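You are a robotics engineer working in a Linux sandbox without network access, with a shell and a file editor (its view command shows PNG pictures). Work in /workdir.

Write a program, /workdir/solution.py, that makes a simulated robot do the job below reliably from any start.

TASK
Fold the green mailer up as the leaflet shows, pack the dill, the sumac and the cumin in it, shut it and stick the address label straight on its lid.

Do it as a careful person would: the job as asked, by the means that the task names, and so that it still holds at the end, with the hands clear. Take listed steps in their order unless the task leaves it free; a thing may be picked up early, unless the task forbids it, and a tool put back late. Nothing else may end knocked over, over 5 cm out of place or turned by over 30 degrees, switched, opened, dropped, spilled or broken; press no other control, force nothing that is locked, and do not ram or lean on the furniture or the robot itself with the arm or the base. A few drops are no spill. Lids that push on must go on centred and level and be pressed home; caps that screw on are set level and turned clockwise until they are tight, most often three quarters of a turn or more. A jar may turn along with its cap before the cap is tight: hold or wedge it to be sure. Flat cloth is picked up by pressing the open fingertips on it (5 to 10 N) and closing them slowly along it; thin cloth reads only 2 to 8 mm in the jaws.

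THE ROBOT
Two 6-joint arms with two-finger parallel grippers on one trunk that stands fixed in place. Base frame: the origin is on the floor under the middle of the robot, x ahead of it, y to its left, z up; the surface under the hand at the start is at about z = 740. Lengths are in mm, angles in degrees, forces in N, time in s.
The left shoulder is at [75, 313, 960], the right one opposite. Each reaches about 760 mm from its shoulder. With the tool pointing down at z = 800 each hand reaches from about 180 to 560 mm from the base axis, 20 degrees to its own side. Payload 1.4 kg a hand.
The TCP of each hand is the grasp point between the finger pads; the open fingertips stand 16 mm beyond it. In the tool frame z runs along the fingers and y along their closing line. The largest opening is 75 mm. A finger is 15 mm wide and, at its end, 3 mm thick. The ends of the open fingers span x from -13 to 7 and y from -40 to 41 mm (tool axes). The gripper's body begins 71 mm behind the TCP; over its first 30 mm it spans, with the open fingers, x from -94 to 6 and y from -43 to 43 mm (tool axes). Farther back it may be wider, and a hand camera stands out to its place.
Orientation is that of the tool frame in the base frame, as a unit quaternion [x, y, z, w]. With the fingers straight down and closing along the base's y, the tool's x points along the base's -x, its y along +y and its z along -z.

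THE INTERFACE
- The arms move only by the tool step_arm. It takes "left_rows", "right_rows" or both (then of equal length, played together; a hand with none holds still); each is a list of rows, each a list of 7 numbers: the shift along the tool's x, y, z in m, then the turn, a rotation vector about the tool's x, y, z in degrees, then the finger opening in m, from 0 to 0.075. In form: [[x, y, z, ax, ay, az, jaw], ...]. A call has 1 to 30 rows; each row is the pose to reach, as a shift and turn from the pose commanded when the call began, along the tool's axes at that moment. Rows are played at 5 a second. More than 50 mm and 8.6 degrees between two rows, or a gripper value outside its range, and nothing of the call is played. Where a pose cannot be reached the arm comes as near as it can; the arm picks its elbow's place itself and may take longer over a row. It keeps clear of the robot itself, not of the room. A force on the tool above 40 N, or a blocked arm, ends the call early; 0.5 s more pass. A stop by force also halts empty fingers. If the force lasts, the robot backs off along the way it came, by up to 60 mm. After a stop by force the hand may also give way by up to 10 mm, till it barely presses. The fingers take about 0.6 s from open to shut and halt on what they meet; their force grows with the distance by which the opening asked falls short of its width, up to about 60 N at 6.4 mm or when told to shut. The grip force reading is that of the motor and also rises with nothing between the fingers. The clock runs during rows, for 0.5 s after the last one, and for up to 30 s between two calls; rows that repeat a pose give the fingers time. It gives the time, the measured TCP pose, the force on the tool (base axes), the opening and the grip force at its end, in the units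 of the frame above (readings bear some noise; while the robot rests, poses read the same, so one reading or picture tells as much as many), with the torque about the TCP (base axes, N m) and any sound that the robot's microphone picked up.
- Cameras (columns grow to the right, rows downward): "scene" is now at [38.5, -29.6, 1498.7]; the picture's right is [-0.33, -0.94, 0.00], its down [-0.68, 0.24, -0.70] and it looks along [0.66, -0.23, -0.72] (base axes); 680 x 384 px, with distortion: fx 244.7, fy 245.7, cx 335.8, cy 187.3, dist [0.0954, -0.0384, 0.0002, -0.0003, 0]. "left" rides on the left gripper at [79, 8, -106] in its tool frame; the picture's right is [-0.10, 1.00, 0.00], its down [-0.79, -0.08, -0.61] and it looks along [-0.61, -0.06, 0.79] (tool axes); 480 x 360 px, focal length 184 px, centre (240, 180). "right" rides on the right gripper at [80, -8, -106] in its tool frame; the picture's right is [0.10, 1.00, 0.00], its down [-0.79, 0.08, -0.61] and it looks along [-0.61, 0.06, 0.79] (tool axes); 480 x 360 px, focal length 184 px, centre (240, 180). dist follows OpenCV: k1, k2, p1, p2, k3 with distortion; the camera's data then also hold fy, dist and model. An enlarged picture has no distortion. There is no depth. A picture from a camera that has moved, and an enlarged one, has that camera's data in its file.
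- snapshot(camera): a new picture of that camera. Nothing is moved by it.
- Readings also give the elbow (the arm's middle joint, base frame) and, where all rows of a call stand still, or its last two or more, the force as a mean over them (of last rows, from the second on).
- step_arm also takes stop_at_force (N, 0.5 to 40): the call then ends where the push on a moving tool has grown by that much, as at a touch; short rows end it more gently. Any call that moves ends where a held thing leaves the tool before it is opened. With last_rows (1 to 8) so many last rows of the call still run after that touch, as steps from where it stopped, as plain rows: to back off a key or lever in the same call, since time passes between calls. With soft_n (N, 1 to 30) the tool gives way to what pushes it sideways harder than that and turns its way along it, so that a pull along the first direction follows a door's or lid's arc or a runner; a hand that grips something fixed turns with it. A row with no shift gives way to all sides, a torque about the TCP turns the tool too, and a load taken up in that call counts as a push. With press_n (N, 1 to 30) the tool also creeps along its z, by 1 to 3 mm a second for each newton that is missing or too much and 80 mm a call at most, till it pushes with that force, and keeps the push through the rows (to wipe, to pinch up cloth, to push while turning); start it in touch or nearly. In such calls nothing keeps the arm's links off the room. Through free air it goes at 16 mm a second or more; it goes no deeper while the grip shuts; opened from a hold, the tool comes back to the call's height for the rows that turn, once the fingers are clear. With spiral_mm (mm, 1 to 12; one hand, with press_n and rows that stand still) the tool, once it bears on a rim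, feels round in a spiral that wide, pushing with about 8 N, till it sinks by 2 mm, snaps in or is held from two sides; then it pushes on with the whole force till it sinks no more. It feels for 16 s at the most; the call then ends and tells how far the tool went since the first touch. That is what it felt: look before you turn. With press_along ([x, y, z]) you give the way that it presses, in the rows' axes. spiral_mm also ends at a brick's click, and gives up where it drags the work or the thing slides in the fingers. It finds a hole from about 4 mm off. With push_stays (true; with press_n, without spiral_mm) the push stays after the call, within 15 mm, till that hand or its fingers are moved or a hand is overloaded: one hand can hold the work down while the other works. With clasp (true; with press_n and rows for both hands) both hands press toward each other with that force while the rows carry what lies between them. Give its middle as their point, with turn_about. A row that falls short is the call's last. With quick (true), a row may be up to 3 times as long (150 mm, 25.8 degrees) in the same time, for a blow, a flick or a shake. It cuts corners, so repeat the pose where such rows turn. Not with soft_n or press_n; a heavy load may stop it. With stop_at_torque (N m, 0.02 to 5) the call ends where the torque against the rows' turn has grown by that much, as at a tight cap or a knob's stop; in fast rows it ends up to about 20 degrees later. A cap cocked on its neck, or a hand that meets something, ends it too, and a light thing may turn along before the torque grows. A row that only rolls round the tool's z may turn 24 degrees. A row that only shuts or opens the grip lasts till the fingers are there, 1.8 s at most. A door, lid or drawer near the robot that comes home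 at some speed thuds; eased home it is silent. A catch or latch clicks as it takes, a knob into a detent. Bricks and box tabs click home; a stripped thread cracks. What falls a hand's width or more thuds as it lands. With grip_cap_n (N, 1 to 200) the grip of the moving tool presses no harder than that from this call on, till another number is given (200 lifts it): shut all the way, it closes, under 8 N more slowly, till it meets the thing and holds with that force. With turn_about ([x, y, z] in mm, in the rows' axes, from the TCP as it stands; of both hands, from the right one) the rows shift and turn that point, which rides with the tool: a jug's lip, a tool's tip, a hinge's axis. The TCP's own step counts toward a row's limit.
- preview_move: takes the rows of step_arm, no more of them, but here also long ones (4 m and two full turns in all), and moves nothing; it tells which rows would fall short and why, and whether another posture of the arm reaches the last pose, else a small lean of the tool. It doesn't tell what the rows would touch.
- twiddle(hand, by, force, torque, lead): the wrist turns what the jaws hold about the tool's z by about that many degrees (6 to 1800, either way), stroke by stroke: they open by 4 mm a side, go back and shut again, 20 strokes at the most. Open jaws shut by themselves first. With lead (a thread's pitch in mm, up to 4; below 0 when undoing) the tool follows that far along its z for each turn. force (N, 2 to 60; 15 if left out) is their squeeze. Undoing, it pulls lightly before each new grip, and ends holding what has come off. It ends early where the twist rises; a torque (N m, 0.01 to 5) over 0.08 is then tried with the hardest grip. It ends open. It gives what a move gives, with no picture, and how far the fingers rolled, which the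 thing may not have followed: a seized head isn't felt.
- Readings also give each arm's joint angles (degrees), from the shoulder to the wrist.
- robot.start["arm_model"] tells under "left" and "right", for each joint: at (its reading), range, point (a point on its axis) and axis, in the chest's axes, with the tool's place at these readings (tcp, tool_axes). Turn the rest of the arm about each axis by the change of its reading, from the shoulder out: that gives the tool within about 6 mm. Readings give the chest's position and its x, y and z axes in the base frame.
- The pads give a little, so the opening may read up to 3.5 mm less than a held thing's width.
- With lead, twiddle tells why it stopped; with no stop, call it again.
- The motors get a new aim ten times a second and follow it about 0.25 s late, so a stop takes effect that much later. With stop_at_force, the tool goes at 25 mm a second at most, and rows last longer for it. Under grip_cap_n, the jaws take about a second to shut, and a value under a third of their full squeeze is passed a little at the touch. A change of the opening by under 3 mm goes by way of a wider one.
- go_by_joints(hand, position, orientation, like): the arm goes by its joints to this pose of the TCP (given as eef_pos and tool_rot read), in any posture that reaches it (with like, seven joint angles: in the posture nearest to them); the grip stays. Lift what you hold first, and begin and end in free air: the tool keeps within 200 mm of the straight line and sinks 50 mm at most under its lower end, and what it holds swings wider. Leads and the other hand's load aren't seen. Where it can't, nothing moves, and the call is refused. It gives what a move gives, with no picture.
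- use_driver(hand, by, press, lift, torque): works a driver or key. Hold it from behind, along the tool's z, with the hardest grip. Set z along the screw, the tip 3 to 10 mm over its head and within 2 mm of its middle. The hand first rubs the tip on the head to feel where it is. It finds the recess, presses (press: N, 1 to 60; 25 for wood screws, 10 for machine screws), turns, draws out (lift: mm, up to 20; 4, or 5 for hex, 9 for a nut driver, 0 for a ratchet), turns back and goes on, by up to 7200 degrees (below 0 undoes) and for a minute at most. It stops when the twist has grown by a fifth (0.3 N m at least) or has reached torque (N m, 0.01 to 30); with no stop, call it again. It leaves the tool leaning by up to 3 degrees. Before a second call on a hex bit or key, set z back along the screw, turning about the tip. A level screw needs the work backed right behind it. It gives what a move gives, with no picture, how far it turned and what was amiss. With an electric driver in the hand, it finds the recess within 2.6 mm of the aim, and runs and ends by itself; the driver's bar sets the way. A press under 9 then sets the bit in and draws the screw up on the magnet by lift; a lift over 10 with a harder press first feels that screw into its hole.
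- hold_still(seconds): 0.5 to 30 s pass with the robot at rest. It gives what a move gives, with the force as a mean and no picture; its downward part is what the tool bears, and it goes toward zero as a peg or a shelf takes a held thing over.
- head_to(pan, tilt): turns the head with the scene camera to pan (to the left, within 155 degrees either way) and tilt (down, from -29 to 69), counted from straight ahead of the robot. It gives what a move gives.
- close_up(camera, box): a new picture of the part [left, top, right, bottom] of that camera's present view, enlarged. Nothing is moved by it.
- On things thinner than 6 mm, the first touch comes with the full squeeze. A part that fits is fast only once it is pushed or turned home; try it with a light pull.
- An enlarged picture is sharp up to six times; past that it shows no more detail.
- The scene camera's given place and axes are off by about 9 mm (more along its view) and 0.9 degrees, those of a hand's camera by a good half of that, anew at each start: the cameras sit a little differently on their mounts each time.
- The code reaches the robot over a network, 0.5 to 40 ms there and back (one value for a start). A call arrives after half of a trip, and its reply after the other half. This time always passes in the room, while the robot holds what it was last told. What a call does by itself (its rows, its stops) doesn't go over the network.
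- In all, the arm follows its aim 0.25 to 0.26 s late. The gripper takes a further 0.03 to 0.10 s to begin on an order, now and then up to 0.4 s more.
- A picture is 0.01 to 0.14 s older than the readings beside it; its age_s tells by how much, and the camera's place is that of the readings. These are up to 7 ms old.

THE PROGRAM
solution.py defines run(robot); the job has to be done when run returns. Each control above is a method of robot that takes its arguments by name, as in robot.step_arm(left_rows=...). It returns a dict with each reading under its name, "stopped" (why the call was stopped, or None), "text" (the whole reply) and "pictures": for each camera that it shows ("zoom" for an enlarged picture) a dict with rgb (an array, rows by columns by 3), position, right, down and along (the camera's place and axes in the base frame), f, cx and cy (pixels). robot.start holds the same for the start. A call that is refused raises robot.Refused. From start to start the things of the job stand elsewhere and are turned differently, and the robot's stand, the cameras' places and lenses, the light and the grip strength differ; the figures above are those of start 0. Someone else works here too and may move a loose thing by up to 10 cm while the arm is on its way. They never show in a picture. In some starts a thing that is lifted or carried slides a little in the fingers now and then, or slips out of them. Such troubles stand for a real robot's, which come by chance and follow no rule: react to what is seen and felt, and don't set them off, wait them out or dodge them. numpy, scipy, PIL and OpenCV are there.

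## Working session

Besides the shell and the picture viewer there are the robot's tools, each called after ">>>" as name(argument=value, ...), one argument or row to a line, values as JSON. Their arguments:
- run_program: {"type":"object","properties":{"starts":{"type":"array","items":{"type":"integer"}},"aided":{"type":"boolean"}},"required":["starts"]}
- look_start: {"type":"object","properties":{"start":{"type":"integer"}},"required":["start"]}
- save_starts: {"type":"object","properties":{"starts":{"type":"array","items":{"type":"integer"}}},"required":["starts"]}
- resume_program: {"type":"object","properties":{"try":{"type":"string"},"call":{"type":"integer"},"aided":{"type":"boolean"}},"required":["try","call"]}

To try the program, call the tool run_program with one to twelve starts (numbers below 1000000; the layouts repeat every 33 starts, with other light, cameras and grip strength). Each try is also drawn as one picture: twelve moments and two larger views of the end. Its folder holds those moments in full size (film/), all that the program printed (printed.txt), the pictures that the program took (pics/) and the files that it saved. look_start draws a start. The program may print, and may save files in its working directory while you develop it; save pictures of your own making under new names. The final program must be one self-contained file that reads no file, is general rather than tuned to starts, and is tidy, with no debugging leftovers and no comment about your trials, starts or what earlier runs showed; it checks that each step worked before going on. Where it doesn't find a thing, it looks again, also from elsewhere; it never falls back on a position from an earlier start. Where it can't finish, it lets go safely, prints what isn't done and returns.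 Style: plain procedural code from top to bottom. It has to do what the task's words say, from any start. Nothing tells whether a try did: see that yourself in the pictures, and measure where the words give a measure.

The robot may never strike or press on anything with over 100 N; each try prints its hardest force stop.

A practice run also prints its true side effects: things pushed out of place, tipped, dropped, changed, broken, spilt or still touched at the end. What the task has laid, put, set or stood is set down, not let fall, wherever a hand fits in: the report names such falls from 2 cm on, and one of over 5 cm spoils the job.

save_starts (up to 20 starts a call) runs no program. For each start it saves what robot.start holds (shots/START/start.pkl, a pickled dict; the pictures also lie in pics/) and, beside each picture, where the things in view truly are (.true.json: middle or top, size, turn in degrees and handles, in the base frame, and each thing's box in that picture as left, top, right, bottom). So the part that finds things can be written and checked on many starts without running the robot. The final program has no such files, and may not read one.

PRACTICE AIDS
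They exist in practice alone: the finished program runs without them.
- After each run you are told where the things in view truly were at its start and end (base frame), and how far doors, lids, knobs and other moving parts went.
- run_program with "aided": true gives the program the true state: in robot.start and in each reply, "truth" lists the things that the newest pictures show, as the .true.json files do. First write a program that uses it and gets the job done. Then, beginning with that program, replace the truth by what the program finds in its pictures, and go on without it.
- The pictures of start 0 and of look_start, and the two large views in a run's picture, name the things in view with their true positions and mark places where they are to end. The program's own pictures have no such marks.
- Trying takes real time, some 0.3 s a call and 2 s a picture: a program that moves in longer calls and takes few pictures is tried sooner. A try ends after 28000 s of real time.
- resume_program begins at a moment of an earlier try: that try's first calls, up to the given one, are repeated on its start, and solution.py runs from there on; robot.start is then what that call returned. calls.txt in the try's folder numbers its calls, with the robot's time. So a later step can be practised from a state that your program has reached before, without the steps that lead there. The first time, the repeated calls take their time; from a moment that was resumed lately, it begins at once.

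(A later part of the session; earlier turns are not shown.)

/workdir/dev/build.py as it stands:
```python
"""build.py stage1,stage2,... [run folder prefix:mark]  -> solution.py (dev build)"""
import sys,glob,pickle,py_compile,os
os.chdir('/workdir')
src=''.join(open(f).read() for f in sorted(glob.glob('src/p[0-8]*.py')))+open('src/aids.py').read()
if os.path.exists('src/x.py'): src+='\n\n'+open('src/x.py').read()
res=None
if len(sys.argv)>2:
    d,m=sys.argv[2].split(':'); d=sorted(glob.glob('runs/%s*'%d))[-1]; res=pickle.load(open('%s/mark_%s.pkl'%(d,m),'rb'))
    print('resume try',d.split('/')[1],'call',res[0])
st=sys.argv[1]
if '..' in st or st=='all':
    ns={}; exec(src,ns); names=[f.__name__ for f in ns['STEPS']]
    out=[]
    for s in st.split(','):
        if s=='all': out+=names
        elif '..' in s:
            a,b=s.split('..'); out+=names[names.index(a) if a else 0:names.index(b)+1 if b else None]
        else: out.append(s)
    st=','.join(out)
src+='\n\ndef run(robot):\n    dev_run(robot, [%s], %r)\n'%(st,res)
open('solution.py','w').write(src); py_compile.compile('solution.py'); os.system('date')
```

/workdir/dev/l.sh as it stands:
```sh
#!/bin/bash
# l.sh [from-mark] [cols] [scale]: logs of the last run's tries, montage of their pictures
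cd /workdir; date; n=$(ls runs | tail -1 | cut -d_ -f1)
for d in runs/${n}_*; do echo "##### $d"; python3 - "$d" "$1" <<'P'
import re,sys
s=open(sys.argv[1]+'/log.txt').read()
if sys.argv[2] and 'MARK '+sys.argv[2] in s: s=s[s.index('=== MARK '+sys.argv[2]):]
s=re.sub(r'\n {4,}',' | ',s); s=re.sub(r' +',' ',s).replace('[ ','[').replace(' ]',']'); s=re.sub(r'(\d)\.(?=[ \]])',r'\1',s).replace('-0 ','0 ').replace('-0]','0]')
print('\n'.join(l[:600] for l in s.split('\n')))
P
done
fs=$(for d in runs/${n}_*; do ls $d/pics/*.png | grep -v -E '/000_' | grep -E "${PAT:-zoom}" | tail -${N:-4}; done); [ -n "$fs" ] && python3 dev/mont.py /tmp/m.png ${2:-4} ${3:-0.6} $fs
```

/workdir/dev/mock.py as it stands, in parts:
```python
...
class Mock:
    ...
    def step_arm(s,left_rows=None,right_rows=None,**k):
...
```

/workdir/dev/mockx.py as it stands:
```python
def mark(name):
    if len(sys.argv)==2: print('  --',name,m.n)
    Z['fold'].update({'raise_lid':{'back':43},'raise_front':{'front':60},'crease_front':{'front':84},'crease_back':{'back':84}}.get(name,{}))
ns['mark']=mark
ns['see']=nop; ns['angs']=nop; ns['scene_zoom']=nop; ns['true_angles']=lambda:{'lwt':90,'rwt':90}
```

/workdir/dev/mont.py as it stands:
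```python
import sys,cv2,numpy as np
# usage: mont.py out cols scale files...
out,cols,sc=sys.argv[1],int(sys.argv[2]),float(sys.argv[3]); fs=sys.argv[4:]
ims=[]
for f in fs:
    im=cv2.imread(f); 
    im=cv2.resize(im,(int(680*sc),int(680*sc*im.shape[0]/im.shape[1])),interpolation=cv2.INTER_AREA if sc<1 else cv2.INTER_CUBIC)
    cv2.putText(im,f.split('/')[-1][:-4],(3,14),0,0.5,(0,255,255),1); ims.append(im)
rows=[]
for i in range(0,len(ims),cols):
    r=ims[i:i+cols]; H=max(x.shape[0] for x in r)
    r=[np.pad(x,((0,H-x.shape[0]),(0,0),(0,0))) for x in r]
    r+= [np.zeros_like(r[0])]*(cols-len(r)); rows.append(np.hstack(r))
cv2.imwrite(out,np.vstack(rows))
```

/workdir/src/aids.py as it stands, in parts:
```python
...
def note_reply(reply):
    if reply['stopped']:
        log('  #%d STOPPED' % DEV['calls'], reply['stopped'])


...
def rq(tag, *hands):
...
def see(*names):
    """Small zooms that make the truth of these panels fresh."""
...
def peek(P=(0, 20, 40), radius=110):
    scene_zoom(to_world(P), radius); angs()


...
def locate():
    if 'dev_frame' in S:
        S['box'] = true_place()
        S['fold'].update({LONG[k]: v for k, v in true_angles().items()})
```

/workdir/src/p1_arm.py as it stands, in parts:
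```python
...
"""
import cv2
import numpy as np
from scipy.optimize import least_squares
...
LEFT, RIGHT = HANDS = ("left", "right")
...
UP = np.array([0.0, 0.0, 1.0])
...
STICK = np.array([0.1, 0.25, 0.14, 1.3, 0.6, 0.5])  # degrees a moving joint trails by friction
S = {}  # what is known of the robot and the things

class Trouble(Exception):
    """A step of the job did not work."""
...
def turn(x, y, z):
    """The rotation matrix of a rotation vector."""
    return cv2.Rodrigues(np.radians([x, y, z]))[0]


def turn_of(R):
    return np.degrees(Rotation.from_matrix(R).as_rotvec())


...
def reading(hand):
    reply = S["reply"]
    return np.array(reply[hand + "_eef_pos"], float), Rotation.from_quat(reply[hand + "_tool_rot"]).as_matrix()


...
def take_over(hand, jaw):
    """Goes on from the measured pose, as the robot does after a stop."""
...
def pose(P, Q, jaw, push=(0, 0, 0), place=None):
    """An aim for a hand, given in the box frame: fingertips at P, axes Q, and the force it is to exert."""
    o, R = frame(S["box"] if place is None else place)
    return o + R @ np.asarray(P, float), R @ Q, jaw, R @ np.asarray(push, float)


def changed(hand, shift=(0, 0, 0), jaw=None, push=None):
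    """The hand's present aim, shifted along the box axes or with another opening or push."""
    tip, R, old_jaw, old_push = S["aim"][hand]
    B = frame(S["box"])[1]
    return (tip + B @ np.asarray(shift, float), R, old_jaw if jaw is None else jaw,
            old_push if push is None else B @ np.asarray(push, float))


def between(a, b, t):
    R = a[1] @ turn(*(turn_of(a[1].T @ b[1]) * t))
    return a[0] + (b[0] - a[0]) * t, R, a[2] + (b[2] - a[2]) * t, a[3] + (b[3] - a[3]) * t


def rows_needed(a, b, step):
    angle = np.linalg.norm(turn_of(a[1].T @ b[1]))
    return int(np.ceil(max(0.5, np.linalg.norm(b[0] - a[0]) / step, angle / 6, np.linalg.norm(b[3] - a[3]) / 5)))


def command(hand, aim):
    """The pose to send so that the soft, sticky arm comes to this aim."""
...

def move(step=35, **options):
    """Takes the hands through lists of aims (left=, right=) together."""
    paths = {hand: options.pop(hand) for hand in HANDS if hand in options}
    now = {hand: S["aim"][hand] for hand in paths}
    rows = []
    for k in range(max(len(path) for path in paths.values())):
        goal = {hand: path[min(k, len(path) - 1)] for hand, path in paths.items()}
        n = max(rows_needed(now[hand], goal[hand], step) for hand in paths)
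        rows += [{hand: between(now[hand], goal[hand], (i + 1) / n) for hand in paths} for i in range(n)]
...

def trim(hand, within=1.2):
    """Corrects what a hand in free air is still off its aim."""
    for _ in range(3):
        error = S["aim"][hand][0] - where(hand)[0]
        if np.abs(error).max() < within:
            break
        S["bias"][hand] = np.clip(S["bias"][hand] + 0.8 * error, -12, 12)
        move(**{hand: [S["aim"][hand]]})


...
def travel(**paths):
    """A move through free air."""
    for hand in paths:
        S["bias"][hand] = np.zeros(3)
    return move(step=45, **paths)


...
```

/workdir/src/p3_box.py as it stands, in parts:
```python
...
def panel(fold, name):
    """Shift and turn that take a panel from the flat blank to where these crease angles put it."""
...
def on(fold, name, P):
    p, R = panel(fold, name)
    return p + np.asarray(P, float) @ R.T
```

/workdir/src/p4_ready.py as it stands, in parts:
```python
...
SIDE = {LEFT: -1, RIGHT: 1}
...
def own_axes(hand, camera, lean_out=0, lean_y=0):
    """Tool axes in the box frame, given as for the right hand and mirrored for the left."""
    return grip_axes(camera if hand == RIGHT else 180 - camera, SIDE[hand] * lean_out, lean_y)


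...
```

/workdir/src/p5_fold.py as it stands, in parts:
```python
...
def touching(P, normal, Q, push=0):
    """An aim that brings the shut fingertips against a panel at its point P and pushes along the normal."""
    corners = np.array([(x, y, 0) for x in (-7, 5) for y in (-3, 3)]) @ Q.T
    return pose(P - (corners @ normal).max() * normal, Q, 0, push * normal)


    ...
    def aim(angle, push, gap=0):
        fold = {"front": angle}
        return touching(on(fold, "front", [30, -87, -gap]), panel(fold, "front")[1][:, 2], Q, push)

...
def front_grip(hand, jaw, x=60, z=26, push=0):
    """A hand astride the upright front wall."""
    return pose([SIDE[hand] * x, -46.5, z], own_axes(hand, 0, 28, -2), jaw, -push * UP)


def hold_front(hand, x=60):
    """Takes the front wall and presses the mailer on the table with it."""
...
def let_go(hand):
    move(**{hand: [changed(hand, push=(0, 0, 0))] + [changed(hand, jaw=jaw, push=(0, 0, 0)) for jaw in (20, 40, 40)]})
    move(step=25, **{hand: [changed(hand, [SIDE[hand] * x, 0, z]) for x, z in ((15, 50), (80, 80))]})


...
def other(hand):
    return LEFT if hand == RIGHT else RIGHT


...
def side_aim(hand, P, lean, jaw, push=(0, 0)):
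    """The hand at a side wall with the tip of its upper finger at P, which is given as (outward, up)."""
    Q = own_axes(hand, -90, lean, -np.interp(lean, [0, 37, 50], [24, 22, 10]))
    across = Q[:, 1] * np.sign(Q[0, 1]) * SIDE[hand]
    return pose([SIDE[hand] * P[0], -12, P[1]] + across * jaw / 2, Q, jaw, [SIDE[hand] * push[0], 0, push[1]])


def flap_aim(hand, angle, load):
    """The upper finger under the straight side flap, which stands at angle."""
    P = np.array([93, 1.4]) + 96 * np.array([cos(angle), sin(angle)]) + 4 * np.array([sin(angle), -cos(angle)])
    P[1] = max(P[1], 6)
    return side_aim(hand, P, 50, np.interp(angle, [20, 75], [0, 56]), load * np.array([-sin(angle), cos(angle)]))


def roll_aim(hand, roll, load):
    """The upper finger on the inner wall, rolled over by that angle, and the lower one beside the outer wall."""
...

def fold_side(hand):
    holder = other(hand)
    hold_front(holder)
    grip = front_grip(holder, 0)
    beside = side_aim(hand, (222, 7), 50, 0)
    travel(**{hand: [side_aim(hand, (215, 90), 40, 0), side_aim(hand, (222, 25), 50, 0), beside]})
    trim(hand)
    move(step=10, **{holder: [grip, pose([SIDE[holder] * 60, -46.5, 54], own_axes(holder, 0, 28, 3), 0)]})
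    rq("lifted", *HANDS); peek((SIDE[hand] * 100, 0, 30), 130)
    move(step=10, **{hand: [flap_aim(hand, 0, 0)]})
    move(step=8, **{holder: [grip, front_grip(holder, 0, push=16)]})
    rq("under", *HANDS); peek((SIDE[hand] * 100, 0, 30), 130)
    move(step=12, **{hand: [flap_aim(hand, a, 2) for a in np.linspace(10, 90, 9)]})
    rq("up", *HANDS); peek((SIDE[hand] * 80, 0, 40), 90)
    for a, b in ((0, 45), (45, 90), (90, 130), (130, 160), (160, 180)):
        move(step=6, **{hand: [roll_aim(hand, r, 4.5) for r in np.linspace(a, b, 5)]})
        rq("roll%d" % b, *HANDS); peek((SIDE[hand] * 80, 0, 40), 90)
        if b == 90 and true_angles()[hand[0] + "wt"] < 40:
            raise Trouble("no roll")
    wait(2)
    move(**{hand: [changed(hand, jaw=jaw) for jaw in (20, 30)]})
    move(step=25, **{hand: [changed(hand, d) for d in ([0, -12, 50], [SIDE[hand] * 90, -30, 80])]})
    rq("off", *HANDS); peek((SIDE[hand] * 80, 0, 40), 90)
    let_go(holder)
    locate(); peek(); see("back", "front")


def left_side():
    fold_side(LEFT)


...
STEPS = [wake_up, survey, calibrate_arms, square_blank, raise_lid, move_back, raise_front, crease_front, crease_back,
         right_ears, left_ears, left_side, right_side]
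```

>>> resume_program(
  try="034_start27",
  call=160,
  aided=true,
)

```text
start 27: the program ran to its end; ended at 327 s after 31 calls; force stops 0; side effects: none; picture: runs/035_start27/film.png
truly, at the start (base frame, mm): green mailer middle [412.0, 40.0, 741.0], turned -95.0 degrees; dill middle [583.0, 469.0, 759.0], turned 109.0 degrees; green mailer inside top [416.0, 40.0, 743.0], turned -95.0 degrees; sumac middle [503.0, 441.0, 759.0], turned 109.0 degrees; cumin middle [422.0, 414.0, 759.0], turned 109.0 degrees; address label middle [474.0, -328.0, 815.0], turned -94.0 degrees; label feeder middle [521.0, -331.0, 777.0], turned -94.0 degrees; green mailer right inner wall middle [397.0, -138.0, 741.0], turned to 0.0 degrees (shut 90.0, open 0.0); green mailer right wall top middle [399.0, -109.0, 741.0], turned to -0.0 degrees (shut 90.0, open 0.0); white parcel board middle [503.0, 441.0, 744.0], turned 109.0 degrees; green mailer right outer wall middle [402.0, -79.0, 741.0], turned to -0.0 degrees (shut 90.0, open 0.0); green mailer right front ear middle [332.0, -63.0, 741.0], turned to -0.0 degrees (shut 90.0, open 0.0); green mailer right back ear middle [474.0, -75.0, 741.0], turned to 0.0 degrees (shut 90.0, open 0.0)
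truly, at the end (base frame, mm): green mailer middle [378.0, 28.0, 741.0], turned -90.0 degrees; dill middle [583.0, 469.0, 759.0], turned 109.0 degrees; green mailer inside top [382.0, 28.0, 743.0], turned -90.0 degrees; address label middle [474.0, -328.0, 815.0], turned -94.0 degrees; green mailer left wall top middle [378.0, 154.0, 786.0], turned to 47.9 degrees (shut 90.0, open 0.0); green mailer right front ear middle [347.0, -64.0, 770.0], turned to 85.6 degrees (shut 90.0, open 0.0); green mailer left inner wall middle [378.0, 129.0, 799.0], turned to 60.3 degrees (shut 90.0, open 0.0); green mailer left front ear middle [346.0, 120.0, 770.0], turned to 82.8 degrees (shut 90.0, open 0.0); green mailer right wall top middle [379.0, -122.0, 742.0], turned to -0.5 degrees (shut 90.0, open 0.0); green mailer left outer wall middle [378.0, 138.0, 762.0], turned to 51.0 degrees (shut 90.0, open 0.0); green mailer right outer wall middle [379.0, -92.0, 742.0], turned to 0.6 degrees (shut 90.0, open 0.0); green mailer right inner wall middle [379.0, -151.0, 742.0], turned to 0.4 degrees (shut 90.0, open 0.0); green mailer right lid wing middle [456.0, -73.0, 834.0], turned to 0.1 degrees (shut 90.0, open 0.0); green mailer right back ear middle [430.0, -82.0, 766.0], turned to 13.5 degrees (shut 90.0, open 0.0); green mailer left back ear middle [416.0, 122.0, 772.0], turned to 77.2 degrees (shut 90.0, open 0.0); green mailer left lid wing middle [455.0, 129.0, 834.0], turned to 0.1 degrees (shut 90.0, open 0.0)
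truly, parts that move: green mailer right inner wall turns from 90 (shut) to 0 (open) degrees: 0 at the start, 0 to 0.5 on the way, 0.4 at the end; green mailer right wall top turns from 90 (shut) to 0 (open) degrees: -0 at the start, -0.5 to 0.5 on the way, -0.5 at the end; green mailer right outer wall turns from 90 (shut) to 0 (open) degrees: -0 at the start, -0.1 to 0.7 on the way, 0.6 at the end; green mailer right front ear turns from 90 (shut) to 0 (open) degrees: -0 at the start, -4.3 to 150.5 on the way, 85.6 at the end; green mailer right back ear turns from 90 (shut) to 0 (open) degrees: 0 at the start, -4.9 to 13.5 on the way, 13.5 at the end; green mailer front wall turns from 90 (shut) to 0 (open) degrees: 60.8 at the start, 60.8 to 136.6 on the way, 79.7 at the end; green mailer left lid wing turns from 90 (shut) to 0 (open) degrees: 0.1 at the start, 0.1 to 0.1 on the way, 0.1 at the end; green mailer left inner wall turns from 90 (shut) to 0 (open) degrees: -0 at the start, -0 to 108.7 on the way, 60.3 at the end
```

```bash
cd /workdir && N=12 dev/l.sh "" 4 0.56
```

```text
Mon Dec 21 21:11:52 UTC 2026
##### runs/035_start27
#163 t292 hold R[60 -47 24] e[0 2 -2] F[1 -1 17] op1.9 g58 | rfe=86 rbe=14 lfe=83 lbe=77 bw=68 fw=88 lid=9 tuck=2 box[388 29 -89]
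#166 t299 lifted L[-222 -12 7] e[0 0 0] F[1 -2 2] R[60 -46 53] e[0 1 -1] F[-1 1 -2] op1.9 g58 | fw=76 box[384 28 -88] off[1 -4 1] z14 tilt17 | off[1 -4 1] z14 tilt17
#169 t302 under L[-191 -4 3] e[-2 8 -3] F[-5 2 -3] R[69 -55 23] e[9 -8 -3] F[12 -4 28] r[-2 -2 -1] op1.9 g58 | liw=2 lwt=3 low=2 fw=90 box[381 18 -90] off[11 -7 -1] | off[11 -7 -1]
#171 t306 up L[-113 -9 78] e[2 1 2] F[-2 3 -1] op55.5 g0 R[69 -55 23] e[9 -8 -3] F[9 -3 27] op1.9 g58 | liw=7 lwt=8 lfe=88 low=77 lbe=84 off[11 -7 -1] | off[11 -7 -1]
#173 t309 roll45 L[-82 -7 63] e[3 2 1] F[-2 -1 1] op64.6 g0 R[69 -54 23] e[9 -8 -3] F[8 -3 27] op1.9 g58 | liw=12 lwt=25 lfe=90 low=90 lbe=90 off[10 -7 -1] | off[10 -7 -1]
#175 t312 roll90 L[-72 -5 38] e[1 4 0] F[0 3 0] op60.1 g1 R[68 -54 23] e[8 -8 -3] F[7 -2 27] op1.9 g58 | lwt=82 off[10 -6 -1] | off[10 -6 -1]
#177 t314 roll130 L[-71 -6 29] e[6 5 2] F[0 -1 3] op41.0 g1 R[68 -54 23] e[8 -8 -3] F[7 -4 26] op1.9 g58 | liw=45 lwt=86 off[10 -6 -1] | off[10 -6 -1]
#179 t315 roll160 L[-77 -8 21] e[6 3 1] F[0 1 2] op25.6 g1 R[68 -54 23] e[8 -8 -3] F[6 -3 27] op1.9 g58 | liw=74 low=89 lbe=89 off[10 -6 -1] | off[10 -6 -1]
#181 t317 roll180 L[-84 -7 20] e[5 5 2] F[-1 -2 6] op9.1 g11 R[65 -53 23] e[5 -6 -3] F[4 -4 24] op1.9 g58 | liw=109 lwt=71 box[383 22 -90] off[7 -5 -1] | off[7 -5 -1]
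#185 t323 off L[-180 -42 97] e[-1 0 -1] F[1 2 -1] op30.0 g0 R[65 -52 23] e[5 -6 -3] F[5 -4 24] op1.9 g59 | liw=60 lwt=48 lfe=86 low=51 off[6 -4 -1] | off[6 -4 -1] | lfe=83 lbe=77 fw=80 box[386 24 -90]
=== MARK left_side 191 t327
```

View /tmp/m.png

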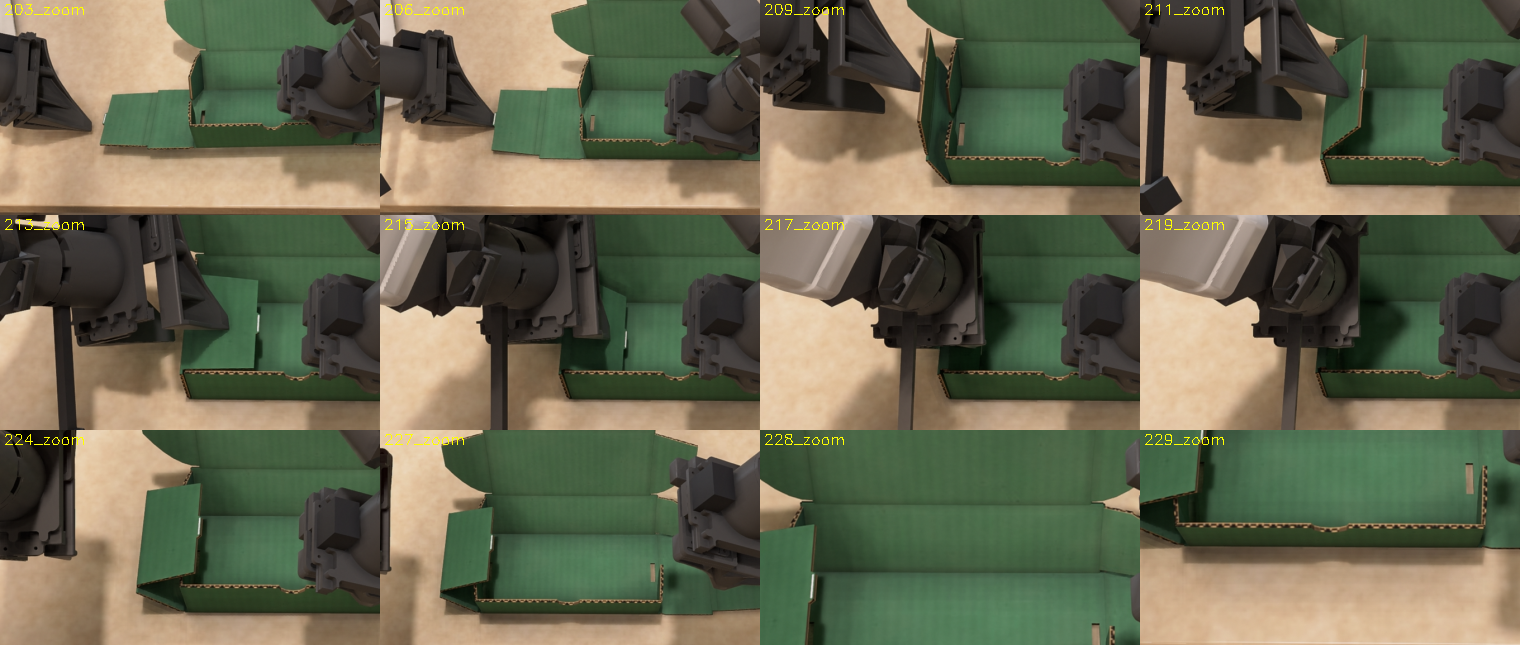

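```bash
cd /workdir && python3 - <<'E'
s=open('src/p5_fold.py').read()
a=s.index("def fold_side"); b=s.index("def left_side")
s=s[:a]+'''def roll_side(hand):
    holder = other(hand)
    hold_front(holder)
    grip = front_grip(holder, 0)
    travel(**{hand: [side_aim(hand, (215, 90), 40, 0), side_aim(hand, (222, 25), 50, 0), side_aim(hand, (222, 7), 50, 0)]})
    move(step=10, **{holder: [grip, pose([SIDE[holder] * 60, -46.5, 56], own_axes(holder, 0, 28, 12), 0)]})
    rq("lifted", *HANDS)
    move(step=10, **{hand: [flap_aim(hand, 0, 0)]})
    move(step=8, **{holder: [grip, front_grip(holder, 0, push=16)], hand: [flap_aim(hand, 8, 1), flap_aim(hand, 12, 2)]})
    rq("under", *HANDS); peek((SIDE[hand] * 100, 0, 30), 130)
    move(step=12, **{hand: [flap_aim(hand, a, 2) for a in np.linspace(20, 90, 8)]})
    locate()
    rq("up", *HANDS)
    move(step=6, **{hand: [roll_aim(hand, r, 4.5) for r in np.linspace(0, 180, 19)]})
    rq("rolled", *HANDS); peek((SIDE[hand] * 80, 0, 40), 90)


def roll_left():
    roll_side(LEFT)


def click_left():
    hand, holder = LEFT, RIGHT
    for jaw, dz in ((9, -4), (5.5, 0), (5.5, -4), (0, 0), (0, -4)):
        move(step=2, **{hand: [changed(hand, [0, 0, dz], jaw=jaw)]})
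        rq("press", hand); peek((SIDE[hand] * 80, 0, 40), 90)
    mark("pinched")
    move(**{hand: [changed(hand, jaw=jaw) for jaw in (12, 20, 30)]})
    rq("open", hand); peek((SIDE[hand] * 80, 0, 40), 90)


'''+s[s.index("STEPS = "):].replace("left_side, right_side","roll_left, click_left")
open('src/p5_fold.py','w').write(s)
E
python3 dev/build.py roll_left.. 034_start27:left_ears
```

```text
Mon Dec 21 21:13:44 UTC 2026
resume try 034_start27 call 160
```

>>> resume_program(
  try="034_start27",
  call=160,
  aided=true,
)

```text
start 27: the program ran to its end; ended at 311 s after 11 calls; force stops 0; side effects: parcel front is still touched; parcel left side is still touched; parcel left inner is still touched; picture: runs/036_start27/film.png
truly, at the start (base frame, mm): green mailer middle [412.0, 40.0, 741.0], turned -95.0 degrees; dill middle [583.0, 469.0, 759.0], turned 109.0 degrees; green mailer inside top [416.0, 40.0, 743.0], turned -95.0 degrees; sumac middle [503.0, 441.0, 759.0], turned 109.0 degrees; cumin middle [422.0, 414.0, 759.0], turned 109.0 degrees; address label middle [474.0, -328.0, 815.0], turned -94.0 degrees; label feeder middle [521.0, -331.0, 777.0], turned -94.0 degrees; green mailer right inner wall middle [397.0, -138.0, 741.0], turned to 0.0 degrees (shut 90.0, open 0.0); green mailer right wall top middle [399.0, -109.0, 741.0], turned to -0.0 degrees (shut 90.0, open 0.0); white parcel board middle [503.0, 441.0, 744.0], turned 109.0 degrees; green mailer right outer wall middle [402.0, -79.0, 741.0], turned to -0.0 degrees (shut 90.0, open 0.0); green mailer right front ear middle [332.0, -63.0, 741.0], turned to -0.0 degrees (shut 90.0, open 0.0); green mailer right back ear middle [474.0, -75.0, 741.0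], turned to 0.0 degrees (shut 90.0, open 0.0)
truly, at the end (base frame, mm): green mailer middle [371.0, 25.0, 741.0], turned -90.0 degrees; green mailer inside top [375.0, 25.0, 743.0], turned -90.0 degrees; sumac middle [503.0, 441.0, 759.0], turned 109.0 degrees; cumin middle [422.0, 414.0, 759.0], turned 109.0 degrees; green mailer left front ear middle [345.0, 115.0, 766.0], turned to 89.4 degrees (shut 90.0, open 0.0); green mailer left inner wall middle [371.0, 110.0, 771.0], turned to 106.3 degrees (shut 90.0, open 0.0); green mailer left outer wall middle [371.0, 118.0, 768.0], turned to 89.7 degrees (shut 90.0, open 0.0); green mailer left wall top middle [371.0, 115.0, 796.0], turned to 70.3 degrees (shut 90.0, open 0.0); green mailer right front ear middle [345.0, -67.0, 766.0], turned to 85.6 degrees (shut 90.0, open 0.0); green mailer left back ear middle [408.0, 115.0, 772.0], turned to 89.3 degrees (shut 90.0, open 0.0); green mailer front wall middle [325.0, 25.0, 768.0], turned to 91.1 degrees (shut 90.0, open 0.0); green mailer right outer wall middle [371.0, -95.0, 742.0], turned to 0.7 degrees (shut 90.0, open 0.0); green mailer right wall top middle [372.0, -125.0, 742.0], turned to -0.5 degrees (shut 90.0, open 0.0); green mailer right back ear middle [423.0, -84.0, 766.0], turned to 13.5 degrees (shut 90.0, open 0.0); green mailer left lid wing middle [448.0, 126.0, 834.0], turned to 0.1 degrees (shut 90.0, open 0.0); green mailer back wall middle [428.0, 25.0, 766.0], turned to 67.8 degrees (shut 90.0, open 0.0)
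truly, parts that move: green mailer right inner wall turns from 90 (shut) to 0 (open) degrees: 0 at the start, 0 to 0.4 on the way, 0.4 at the end; green mailer right wall top turns from 90 (shut) to 0 (open) degrees: -0 at the start, -0.5 to -0 on the way, -0.5 at the end; green mailer right outer wall turns from 90 (shut) to 0 (open) degrees: -0 at the start, -0 to 0.7 on the way, 0.7 at the end; green mailer right front ear turns from 90 (shut) to 0 (open) degrees: -0 at the start, -0 to 85.7 on the way, 85.6 at the end; green mailer right back ear turns from 90 (shut) to 0 (open) degrees: 0 at the start, 0 to 13.5 on the way, 13.5 at the end; green mailer left inner wall turns from 90 (shut) to 0 (open) degrees: -0 at the start, -0 to 106.5 on the way, 106.3 at the end; green mailer left wall top turns from 90 (shut) to 0 (open) degrees: 0.2 at the start, 0.2 to 70.3 on the way, 70.3 at the end; green mailer left front ear turns from 90 (shut) to 0 (open) degrees: 82.8 at the start, 82.7 to 89.4 on the way, 89.4 at the end
```

```bash
cd /workdir && N=12 dev/l.sh "" 4 0.56
```

```text
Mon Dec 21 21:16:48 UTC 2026
##### runs/036_start27
#163 t292 hold R[59 -48 24] e[-2 3 -2] F[3 0 15] op1.9 g58 | rfe=86 rbe=14 lfe=83 lbe=77 bw=68 fw=87 lid=8 tuck=2 box[390 29 -89]
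#165 t298 lifted L[-222 -14 7] e[0 -2 0] F[1 -2 2] R[59 -42 55] e[-1 4 -1] F[2 -4 1] op1.9 g58 | fw=82 box[385 30 -86] off[-1 -5 3] z16 tilt19
#167 t302 under L[-188 -12 18] e[-1 0 0] F[-4 0 -3] R[68 -59 24] e[8 -13 -2] F[8 -3 20] r[-3 -2 0] op2.0 g59 | liw=6 lwt=6 low=7 fw=91 box[376 20 -88] off[9 -14 1] | off[9 -14 1]
#169 t305 up L[-122 2 78] e[1 0 2] F[-2 3 -3] op55.4 g0 R[60 -46 24] e[7 -12 -2] F[4 -3 20] r[-2 -1 0] op2.0 g58 | lwt=8 lfe=89 low=78 lbe=84
 #170 TEXT stopped in row 27 (left hand): the held thing left the tool; the commanded pose is now the measured one
 #170 STOPPED stopped in row 27 (left hand): the held thing left the tool; the commanded pose is now the measured one
TROUBLE a move was stopped | liw=106 lwt=70 low=90 lbe=89 box[379 21 -90]
```

```bash
cd /workdir && python3 - <<'E'
s=open('src/p1_arm.py').read()
a=s.index("def move("); b=s.index("def trim")
s=s[:a]+'''def send(plan, hands, options):
    """Sends the first rows of a plan in one call. Gives the rows that are left."""
    first, sent = plan[0], S["sent"]
    n = 1 + int(max(max(np.linalg.norm(first[hand][0] - sent[hand][0]) / 49,
                        np.linalg.norm(turn_of(sent[hand][1].T @ first[hand][1])) / 8.5) for hand in hands))
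    plan = [{hand: between((*sent[hand], first[hand][2], 0), first[hand], (i + 1) / n) for hand in hands}
            for i in range(n)] + plan[1:]
    call = {}
    for hand in hands:
        p0, R0 = sent[hand]
        call[hand + "_rows"] = [[*(R0.T @ (p - p0) / 1000), *turn_of(R0.T @ R), float(np.clip(jaw, 0, 75)) / 1000]
                                for p, R, jaw, _ in (row[hand] for row in plan[:30])]
        sent[hand] = plan[:30][-1][hand][:2]
    reply = S["reply"] = S["robot"].step_arm(**call, **options)
    note_reply(reply)
    if not reply["stopped"] and "out of reach" not in reply["text"]:
        return plan[30:]
    slipped = re.search(r"row (\\d+).*held thing left", reply["stopped"] or "")
    for hand in hands:
        sent[hand] = reading(hand)
    if slipped and not S["carrying"]:
        return plan[int(slipped[1]):] or plan[-1:]
    for hand in hands:
        take_over(hand, plan[:30][-1][hand][2])
    raise Trouble("a move was stopped")


def move(step=35, **options):
    """Takes the hands through lists of aims (left=, right=) together."""
    paths = {hand: options.pop(hand) for hand in HANDS if hand in options}
    now, plan = {hand: S["aim"][hand] for hand in paths}, []
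    last = {hand: (*S["sent"][hand], now[hand][2], 0) for hand in paths}
    for k in range(max(len(path) for path in paths.values())):
        goal = {hand: path[min(k, len(path) - 1)] for hand, path in paths.items()}
        n = max(rows_needed(now[hand], goal[hand], step) for hand in paths)
        for i in range(n):
            aims = {hand: between(now[hand], goal[hand], (i + 1) / n) for hand in paths}
            row = {hand: (*command(hand, aim), aim[2], 0) for hand, aim in aims.items()}
            parts = 1 + int(max(max(np.linalg.norm(row[hand][0] - last[hand][0]) / 49,
                                    np.linalg.norm(turn_of(last[hand][1].T @ row[hand][1])) / 8.5) for hand in paths))
            plan += [{hand: between(last[hand], row[hand], (j + 1) / parts) for hand in paths} for j in range(parts)]
            last = row
        now = goal
    for hand in paths:
        jaw = S["aim"][hand][2]
        for row in plan[:-1]:
            jaw = row[hand][2] if abs(row[hand][2] - jaw) > 3.1 else jaw
            row[hand] = (*row[hand][:2], jaw, 0)
    while plan:
        plan = send(plan, list(paths), options)
    S["aim"].update(now)


'''+s[b:]
s=s.replace("import cv2\n","import re\n\nimport cv2\n").replace("S = {}  #",'S = {"carrying": False}  #')
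open('src/p1_arm.py','w').write(s)
s=open('src/p5_fold.py').read()
s=s.replace("pose([SIDE[holder] * 60, -46.5, 56], own_axes(holder, 0, 28, 12), 0)","pose([SIDE[holder] * 60, -53, 52], own_axes(holder, 0, 28, -16), 0)")
open('src/p5_fold.py','w').write(s)
E
python3 dev/build.py all >/dev/null; python3 dev/mock2.py 27 | tail -5; python3 dev/build.py roll_left.. 034_start27:left_ears
```

```text
  -- left_ears 95
  -- roll_left 104
  -- pinched 109
  -- click_left 110
calls 110 clock 278
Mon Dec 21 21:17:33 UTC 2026
resume try 034_start27 call 160
```

>>> resume_program(
  try="034_start27",
  call=160,
  aided=true,
)

```text
start 27: the program ran to its end; ended at 319 s after 24 calls; force stops 0; side effects: parcel is still touched; parcel front is still touched; picture: runs/037_start27/film.png
truly, at the start (base frame, mm): green mailer middle [412.0, 40.0, 741.0], turned -95.0 degrees; dill middle [583.0, 469.0, 759.0], turned 109.0 degrees; green mailer inside top [416.0, 40.0, 743.0], turned -95.0 degrees; sumac middle [503.0, 441.0, 759.0], turned 109.0 degrees; cumin middle [422.0, 414.0, 759.0], turned 109.0 degrees; address label middle [474.0, -328.0, 815.0], turned -94.0 degrees; label feeder middle [521.0, -331.0, 777.0], turned -94.0 degrees; green mailer right inner wall middle [397.0, -138.0, 741.0], turned to 0.0 degrees (shut 90.0, open 0.0); green mailer right wall top middle [399.0, -109.0, 741.0], turned to -0.0 degrees (shut 90.0, open 0.0); white parcel board middle [503.0, 441.0, 744.0], turned 109.0 degrees; green mailer right outer wall middle [402.0, -79.0, 741.0], turned to -0.0 degrees (shut 90.0, open 0.0); green mailer right front ear middle [332.0, -63.0, 741.0], turned to -0.0 degrees (shut 90.0, open 0.0); green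 mailer right back ear middle [474.0, -75.0, 741.0], turned to 0.0 degrees (shut 90.0, open 0.0)
truly, at the end (base frame, mm): green mailer middle [389.0, 30.0, 741.0], turned -91.0 degrees; dill middle [583.0, 469.0, 759.0], turned 109.0 degrees; green mailer inside top [393.0, 30.0, 743.0], turned -91.0 degrees; sumac middle [503.0, 441.0, 759.0], turned 109.0 degrees; cumin middle [422.0, 414.0, 759.0], turned 109.0 degrees; green mailer left front ear middle [363.0, 120.0, 767.0], turned to 89.4 degrees (shut 90.0, open 0.0); green mailer left outer wall middle [390.0, 123.0, 768.0], turned to 89.6 degrees (shut 90.0, open 0.0); green mailer left inner wall middle [390.0, 116.0, 770.0], turned to 103.2 degrees (shut 90.0, open 0.0); green mailer right front ear middle [360.0, -61.0, 767.0], turned to 85.6 degrees (shut 90.0, open 0.0); green mailer left wall top middle [390.0, 120.0, 795.0], turned to 75.8 degrees (shut 90.0, open 0.0); green mailer left back ear middle [428.0, 119.0, 772.0], turned to 89.2 degrees (shut 90.0, open 0.0); green mailer front wall middle [342.0, 30.0, 768.0], turned to 87.5 degrees (shut 90.0, open 0.0); green mailer right outer wall middle [388.0, -90.0, 742.0], turned to 0.6 degrees (shut 90.0, open 0.0); green mailer right wall top middle [387.0, -120.0, 742.0], turned to -0.5 degrees (shut 90.0, open 0.0); green mailer right back ear middle [440.0, -80.0, 766.0], turned to 13.5 degrees (shut 90.0, open 0.0); green mailer back wall middle [446.0, 29.0, 766.0], turned to 67.6 degrees (shut 90.0, open 0.0)
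truly, parts that move: green mailer right inner wall turns from 90 (shut) to 0 (open) degrees: 0 at the start, 0 to 0.4 on the way, 0.4 at the end; green mailer right wall top turns from 90 (shut) to 0 (open) degrees: -0 at the start, -0.5 to -0 on the way, -0.5 at the end; green mailer right outer wall turns from 90 (shut) to 0 (open) degrees: -0 at the start, -0 to 0.6 on the way, 0.6 at the end; green mailer right front ear turns from 90 (shut) to 0 (open) degrees: -0 at the start, -0 to 85.7 on the way, 85.6 at the end; green mailer right back ear turns from 90 (shut) to 0 (open) degrees: 0 at the start, 0 to 13.5 on the way, 13.5 at the end; green mailer left inner wall turns from 90 (shut) to 0 (open) degrees: -0 at the start, -0 to 107 on the way, 103.2 at the end; green mailer left wall top turns from 90 (shut) to 0 (open) degrees: 0.2 at the start, 0.2 to 76.4 on the way, 75.8 at the end; green mailer left front ear turns from 90 (shut) to 0 (open) degrees: 82.8 at the start, 82.7 to 89.8 on the way, 89.4 at the end
```

```bash
cd /workdir && N=12 dev/l.sh "" 4 0.56
```

```text
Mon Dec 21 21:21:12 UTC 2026
##### runs/037_start27
#163 t292 hold R[60 -47 24] e[-1 3 -2] F[1 -1 17] op1.9 g58 | rfe=86 rbe=14 lfe=83 lbe=77 bw=68 fw=87 lid=8 tuck=2 box[389 29 -89]
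#165 t299 lifted L[-223 -14 7] e[-1 -2 0] F[1 -1 1] R[60 -53 51] e[0 0 -1] F[-2 2 -3] op1.9 g58 | fw=62 box[391 25 -93] off[4 2 -4] z16 tilt13
#167 t302 under L[-187 -15 18] e[1 -3 1] F[-2 1 -4] R[61 -44 24] e[1 3 -2] F[3 -3 12] op2.0 g58 | liw=5 lwt=6 low=10 fw=87 box[398 24 -91] off[4 9 -2] | off[4 9 -2]
#169 t306 up L[-117 -23 77] e[2 -1 1] F[-2 2 -2] op55.4 g0 R[58 -49 24] e[1 3 -2] F[2 -1 13] op2.0 g58 | liw=7 lwt=8 lfe=88 low=82 lbe=86
 #170 TEXT stopped in row 27 (left hand): the held thing left the tool; the commanded pose is now the measured one
 #170 STOPPED stopped in row 27 (left hand): the held thing left the tool; the commanded pose is now the measured one
#171 t313 rolled L[-90 -9 20] e[-1 3 2] F[-3 -2 7] op9.2 g6 R[58 -48 25] e[0 4 -1] F[1 0 3] op1.9 g58 | liw=107 lwt=73 low=90 lbe=90
=== MARK roll_left 172 t313
#173 t314 press L[-89 -9 16] e[0 3 2] F[-3 -2 9] op9.5 g6 | liw=105 lwt=75
#175 t315 press L[-90 -9 16] e[-1 3 2] F[1 1 12] op8.5 g34
#177 t316 press L[-90 -9 15] e[-1 3 5] F[-2 -3 22] op8.5 g34 | lfe=90
#179 t317 press L[-90 -9 15] e[-1 3 5] F[-1 -3 21] op8.5 g34
#181 t318 press L[-91 -9 13] e[-2 3 7] F[-3 -8 28] op8.5 g34
=== MARK pinched 182 t318
#183 t319 open L[-89 -10 6] e[0 2 0] F[0 1 3] op29.7 g0 | liw=103
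=== MARK click_left 184 t319
```

```bash
cd /workdir && cat > src/x.py <<'E'
def behind_wall(hand, angle, x=68, push=0):
    fold = {"back": angle}
    n = panel(fold, "back")[1][:, 2]
    return touching(on(fold, "back", [SIDE[hand] * x, 78, 0]), n, own_axes(hand, -90, 52, np.clip(98 - angle, 0, 20)), push)


def exp():
    hand, holder = LEFT, RIGHT
    tip, R, jaw, push = S["aim"][hand]
    move(step=5, left=[(tip + 6 * UP + np.array([-4, 0, 0]), turn(0, -6, 0) @ R, 10, push)])
    let_go(holder); locate()
    rq("free", hand); peek((-60, 0, 40), 90)
    a = behind_wall(holder, 50, 150)
    travel(right=[(a[0] + np.array([-30, -40, 60]), *a[1:]), a, behind_wall(holder, 50)])
    for angle in (80, 92):
        move(step=6, right=[behind_wall(holder, angle, push=2)])
        rq("wall", *HANDS); peek((-60, 0, 40), 90)
    for jaw, dz in ((9, -4), (6, -3)):
        move(step=2, **{hand: [changed(hand, [0, 0, dz], jaw=jaw)]})
        rq("press", hand); peek((SIDE[hand] * 80, 0, 40), 90)
    move(**{hand: [changed(hand, jaw=jaw) for jaw in (12, 20, 30)]})
    move(step=25, **{hand: [changed(hand, d) for d in ([0, -25, 50], [SIDE[hand] * 90, -40, 90])]})
    move(step=15, right=[behind_wall(holder, 55), a])
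    rq("open", hand); peek((-60, 0, 40), 90); see("back", "front")
E
python3 dev/build.py exp 037_start27:roll_left
```

```text
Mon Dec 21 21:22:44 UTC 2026
resume try 037_start27 call 172
```

>>> resume_program(
  try="037_start27",
  call=172,
  aided=true,
)

```text
start 27: the program ran to its end; ended at 335 s after 19 calls; force stops 0; side effects: parcel left inner is still touched; picture: runs/038_start27/film.png
truly, at the start (base frame, mm): green mailer middle [412.0, 40.0, 741.0], turned -95.0 degrees; dill middle [583.0, 469.0, 759.0], turned 109.0 degrees; green mailer inside top [416.0, 40.0, 743.0], turned -95.0 degrees; sumac middle [503.0, 441.0, 759.0], turned 109.0 degrees; cumin middle [422.0, 414.0, 759.0], turned 109.0 degrees; address label middle [474.0, -328.0, 815.0], turned -94.0 degrees; label feeder middle [521.0, -331.0, 777.0], turned -94.0 degrees; green mailer right inner wall middle [397.0, -138.0, 741.0], turned to 0.0 degrees (shut 90.0, open 0.0); green mailer right wall top middle [399.0, -109.0, 741.0], turned to -0.0 degrees (shut 90.0, open 0.0); white parcel board middle [503.0, 441.0, 744.0], turned 109.0 degrees; green mailer right outer wall middle [402.0, -79.0, 741.0], turned to -0.0 degrees (shut 90.0, open 0.0); green mailer right front ear middle [332.0, -63.0, 741.0], turned to -0.0 degrees (shut 90.0, open 0.0); green mailer right back ear middle [474.0, -75.0, 741.0], turned to 0.0 degrees (shut 90.0, open 0.0)
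truly, at the end (base frame, mm): green mailer middle [287.0, 110.0, 785.0], turned -86.0 degrees; dill middle [583.0, 469.0, 759.0], turned 109.0 degrees; green mailer inside top [289.0, 110.0, 782.0], turned -86.0 degrees; sumac middle [503.0, 441.0, 759.0], turned 109.0 degrees; cumin middle [422.0, 414.0, 759.0], turned 109.0 degrees; green mailer left front ear middle [296.0, 203.0, 825.0], turned to 82.9 degrees (shut 90.0, open 0.0); green mailer left inner wall middle [333.0, 212.0, 805.0], turned to 65.7 degrees (shut 90.0, open 0.0); green mailer left wall top middle [322.0, 237.0, 801.0], turned to 43.7 degrees (shut 90.0, open 0.0); green mailer left outer wall middle [300.0, 220.0, 793.0], turned to 53.8 degrees (shut 90.0, open 0.0); green mailer left back ear middle [322.0, 207.0, 761.0], turned to 77.2 degrees (shut 90.0, open 0.0); green mailer front wall middle [292.0, 110.0, 842.0], turned to 79.1 degrees (shut 90.0, open 0.0); green mailer left lid wing middle [394.0, 218.0, 747.0], turned to 0.1 degrees (shut 90.0, open 0.0); green mailer back wall middle [330.0, 113.0, 742.0], turned to 69.0 degrees (shut 90.0, open 0.0); green mailer right lid wing middle [407.0, 16.0, 747.0], turned to 1.4 degrees (shut 90.0, open 0.0); green mailer lid middle [401.0, 117.0, 747.0], turned to 6.7 degrees (shut 90.0, open 0.0); green mailer right inner wall middle [300.0, -68.0, 786.0], turned to 0.8 degrees (shut 90.0, open 0.0)
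truly, parts that move: green mailer right inner wall turns from 90 (shut) to 0 (open) degrees: 0 at the start, 0 to 0.8 on the way, 0.8 at the end; green mailer right wall top turns from 90 (shut) to 0 (open) degrees: -0 at the start, -0.5 to 1 on the way, 0.9 at the end; green mailer right outer wall turns from 90 (shut) to 0 (open) degrees: -0 at the start, -0 to 0.8 on the way, 0.1 at the end; green mailer right front ear turns from 90 (shut) to 0 (open) degrees: -0 at the start, -0 to 85.7 on the way, 85.4 at the end; green mailer right back ear turns from 90 (shut) to 0 (open) degrees: 0 at the start, 0 to 13.5 on the way, 13.5 at the end; green mailer left inner wall turns from 90 (shut) to 0 (open) degrees: -0 at the start, -0 to 110.6 on the way, 65.7 at the end; green mailer left wall top turns from 90 (shut) to 0 (open) degrees: 0.2 at the start, 0.2 to 72.1 on the way, 43.7 at the end; green mailer left front ear turns from 90 (shut) to 0 (open) degrees: 82.8 at the start, 82.7 to 89.6 on the way, 82.9 at the end
```

```bash
cd /workdir && N=8 dev/l.sh "" 4 0.56; grep -i -E "click|heard|sound" runs/03[5-8]*/calls.txt runs/03[5-8]*/printed.txt | head
```

```text
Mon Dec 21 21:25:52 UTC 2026
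##### runs/038_start27
#175 t319 free L[-89 -19 24] e[0 1 0] F[1 1 -2] op10.3 g1 | rfe=86 rbe=14 liw=109 lwt=70 lfe=89 low=90 lbe=89 bw=68 fw=86 lid=8 tuck=2 box[401 24 -91] z2 tilt1 | z2 tilt1
#178 t325 wall L[-89 -19 24] e[0 1 0] F[1 1 -2] op10.4 g1 R[57 68 42] e[-11 10 10] F[0 7 -4] r[2 3 0] | bw=69 z2 tilt1 | z2 tilt1
#180 t326 wall L[-87 -20 24] e[2 0 0] F[2 2 -1] op10.0 g10 R[57 63 45] e[-11 11 11] F[-2 5 -3] r[2 3 0] | liw=111 bw=71 fw=82 lid=10 box[394 21 -94] off[4 -7 -3] | off[4 -7 -3]
#182 t327 press L[-89 -20 21] e[0 0 1] F[-1 -6 9] op9.7 g8 | rwg=2 off[4 -8 -3] | off[4 -8 -3]
#184 t329 press L[-89 -20 19] e[0 0 2] F[-4 -10 18] op9.1 g24 | lid=12 off[4 -6 -2] | off[4 -6 -2]
#188 t335 open L[-179 -64 106] e[0 -4 -1] F[2 2 -1] op29.6 g0 | liw=66 lwt=44 lfe=83 low=54 lbe=77 bw=69 fw=79 lid=7 box[296 106 -86] off[-79 -107 5] z44 tilt69 | off[-79 -107 5] z44 tilt69 | z44 tilt69
=== MARK exp 191 t335
```

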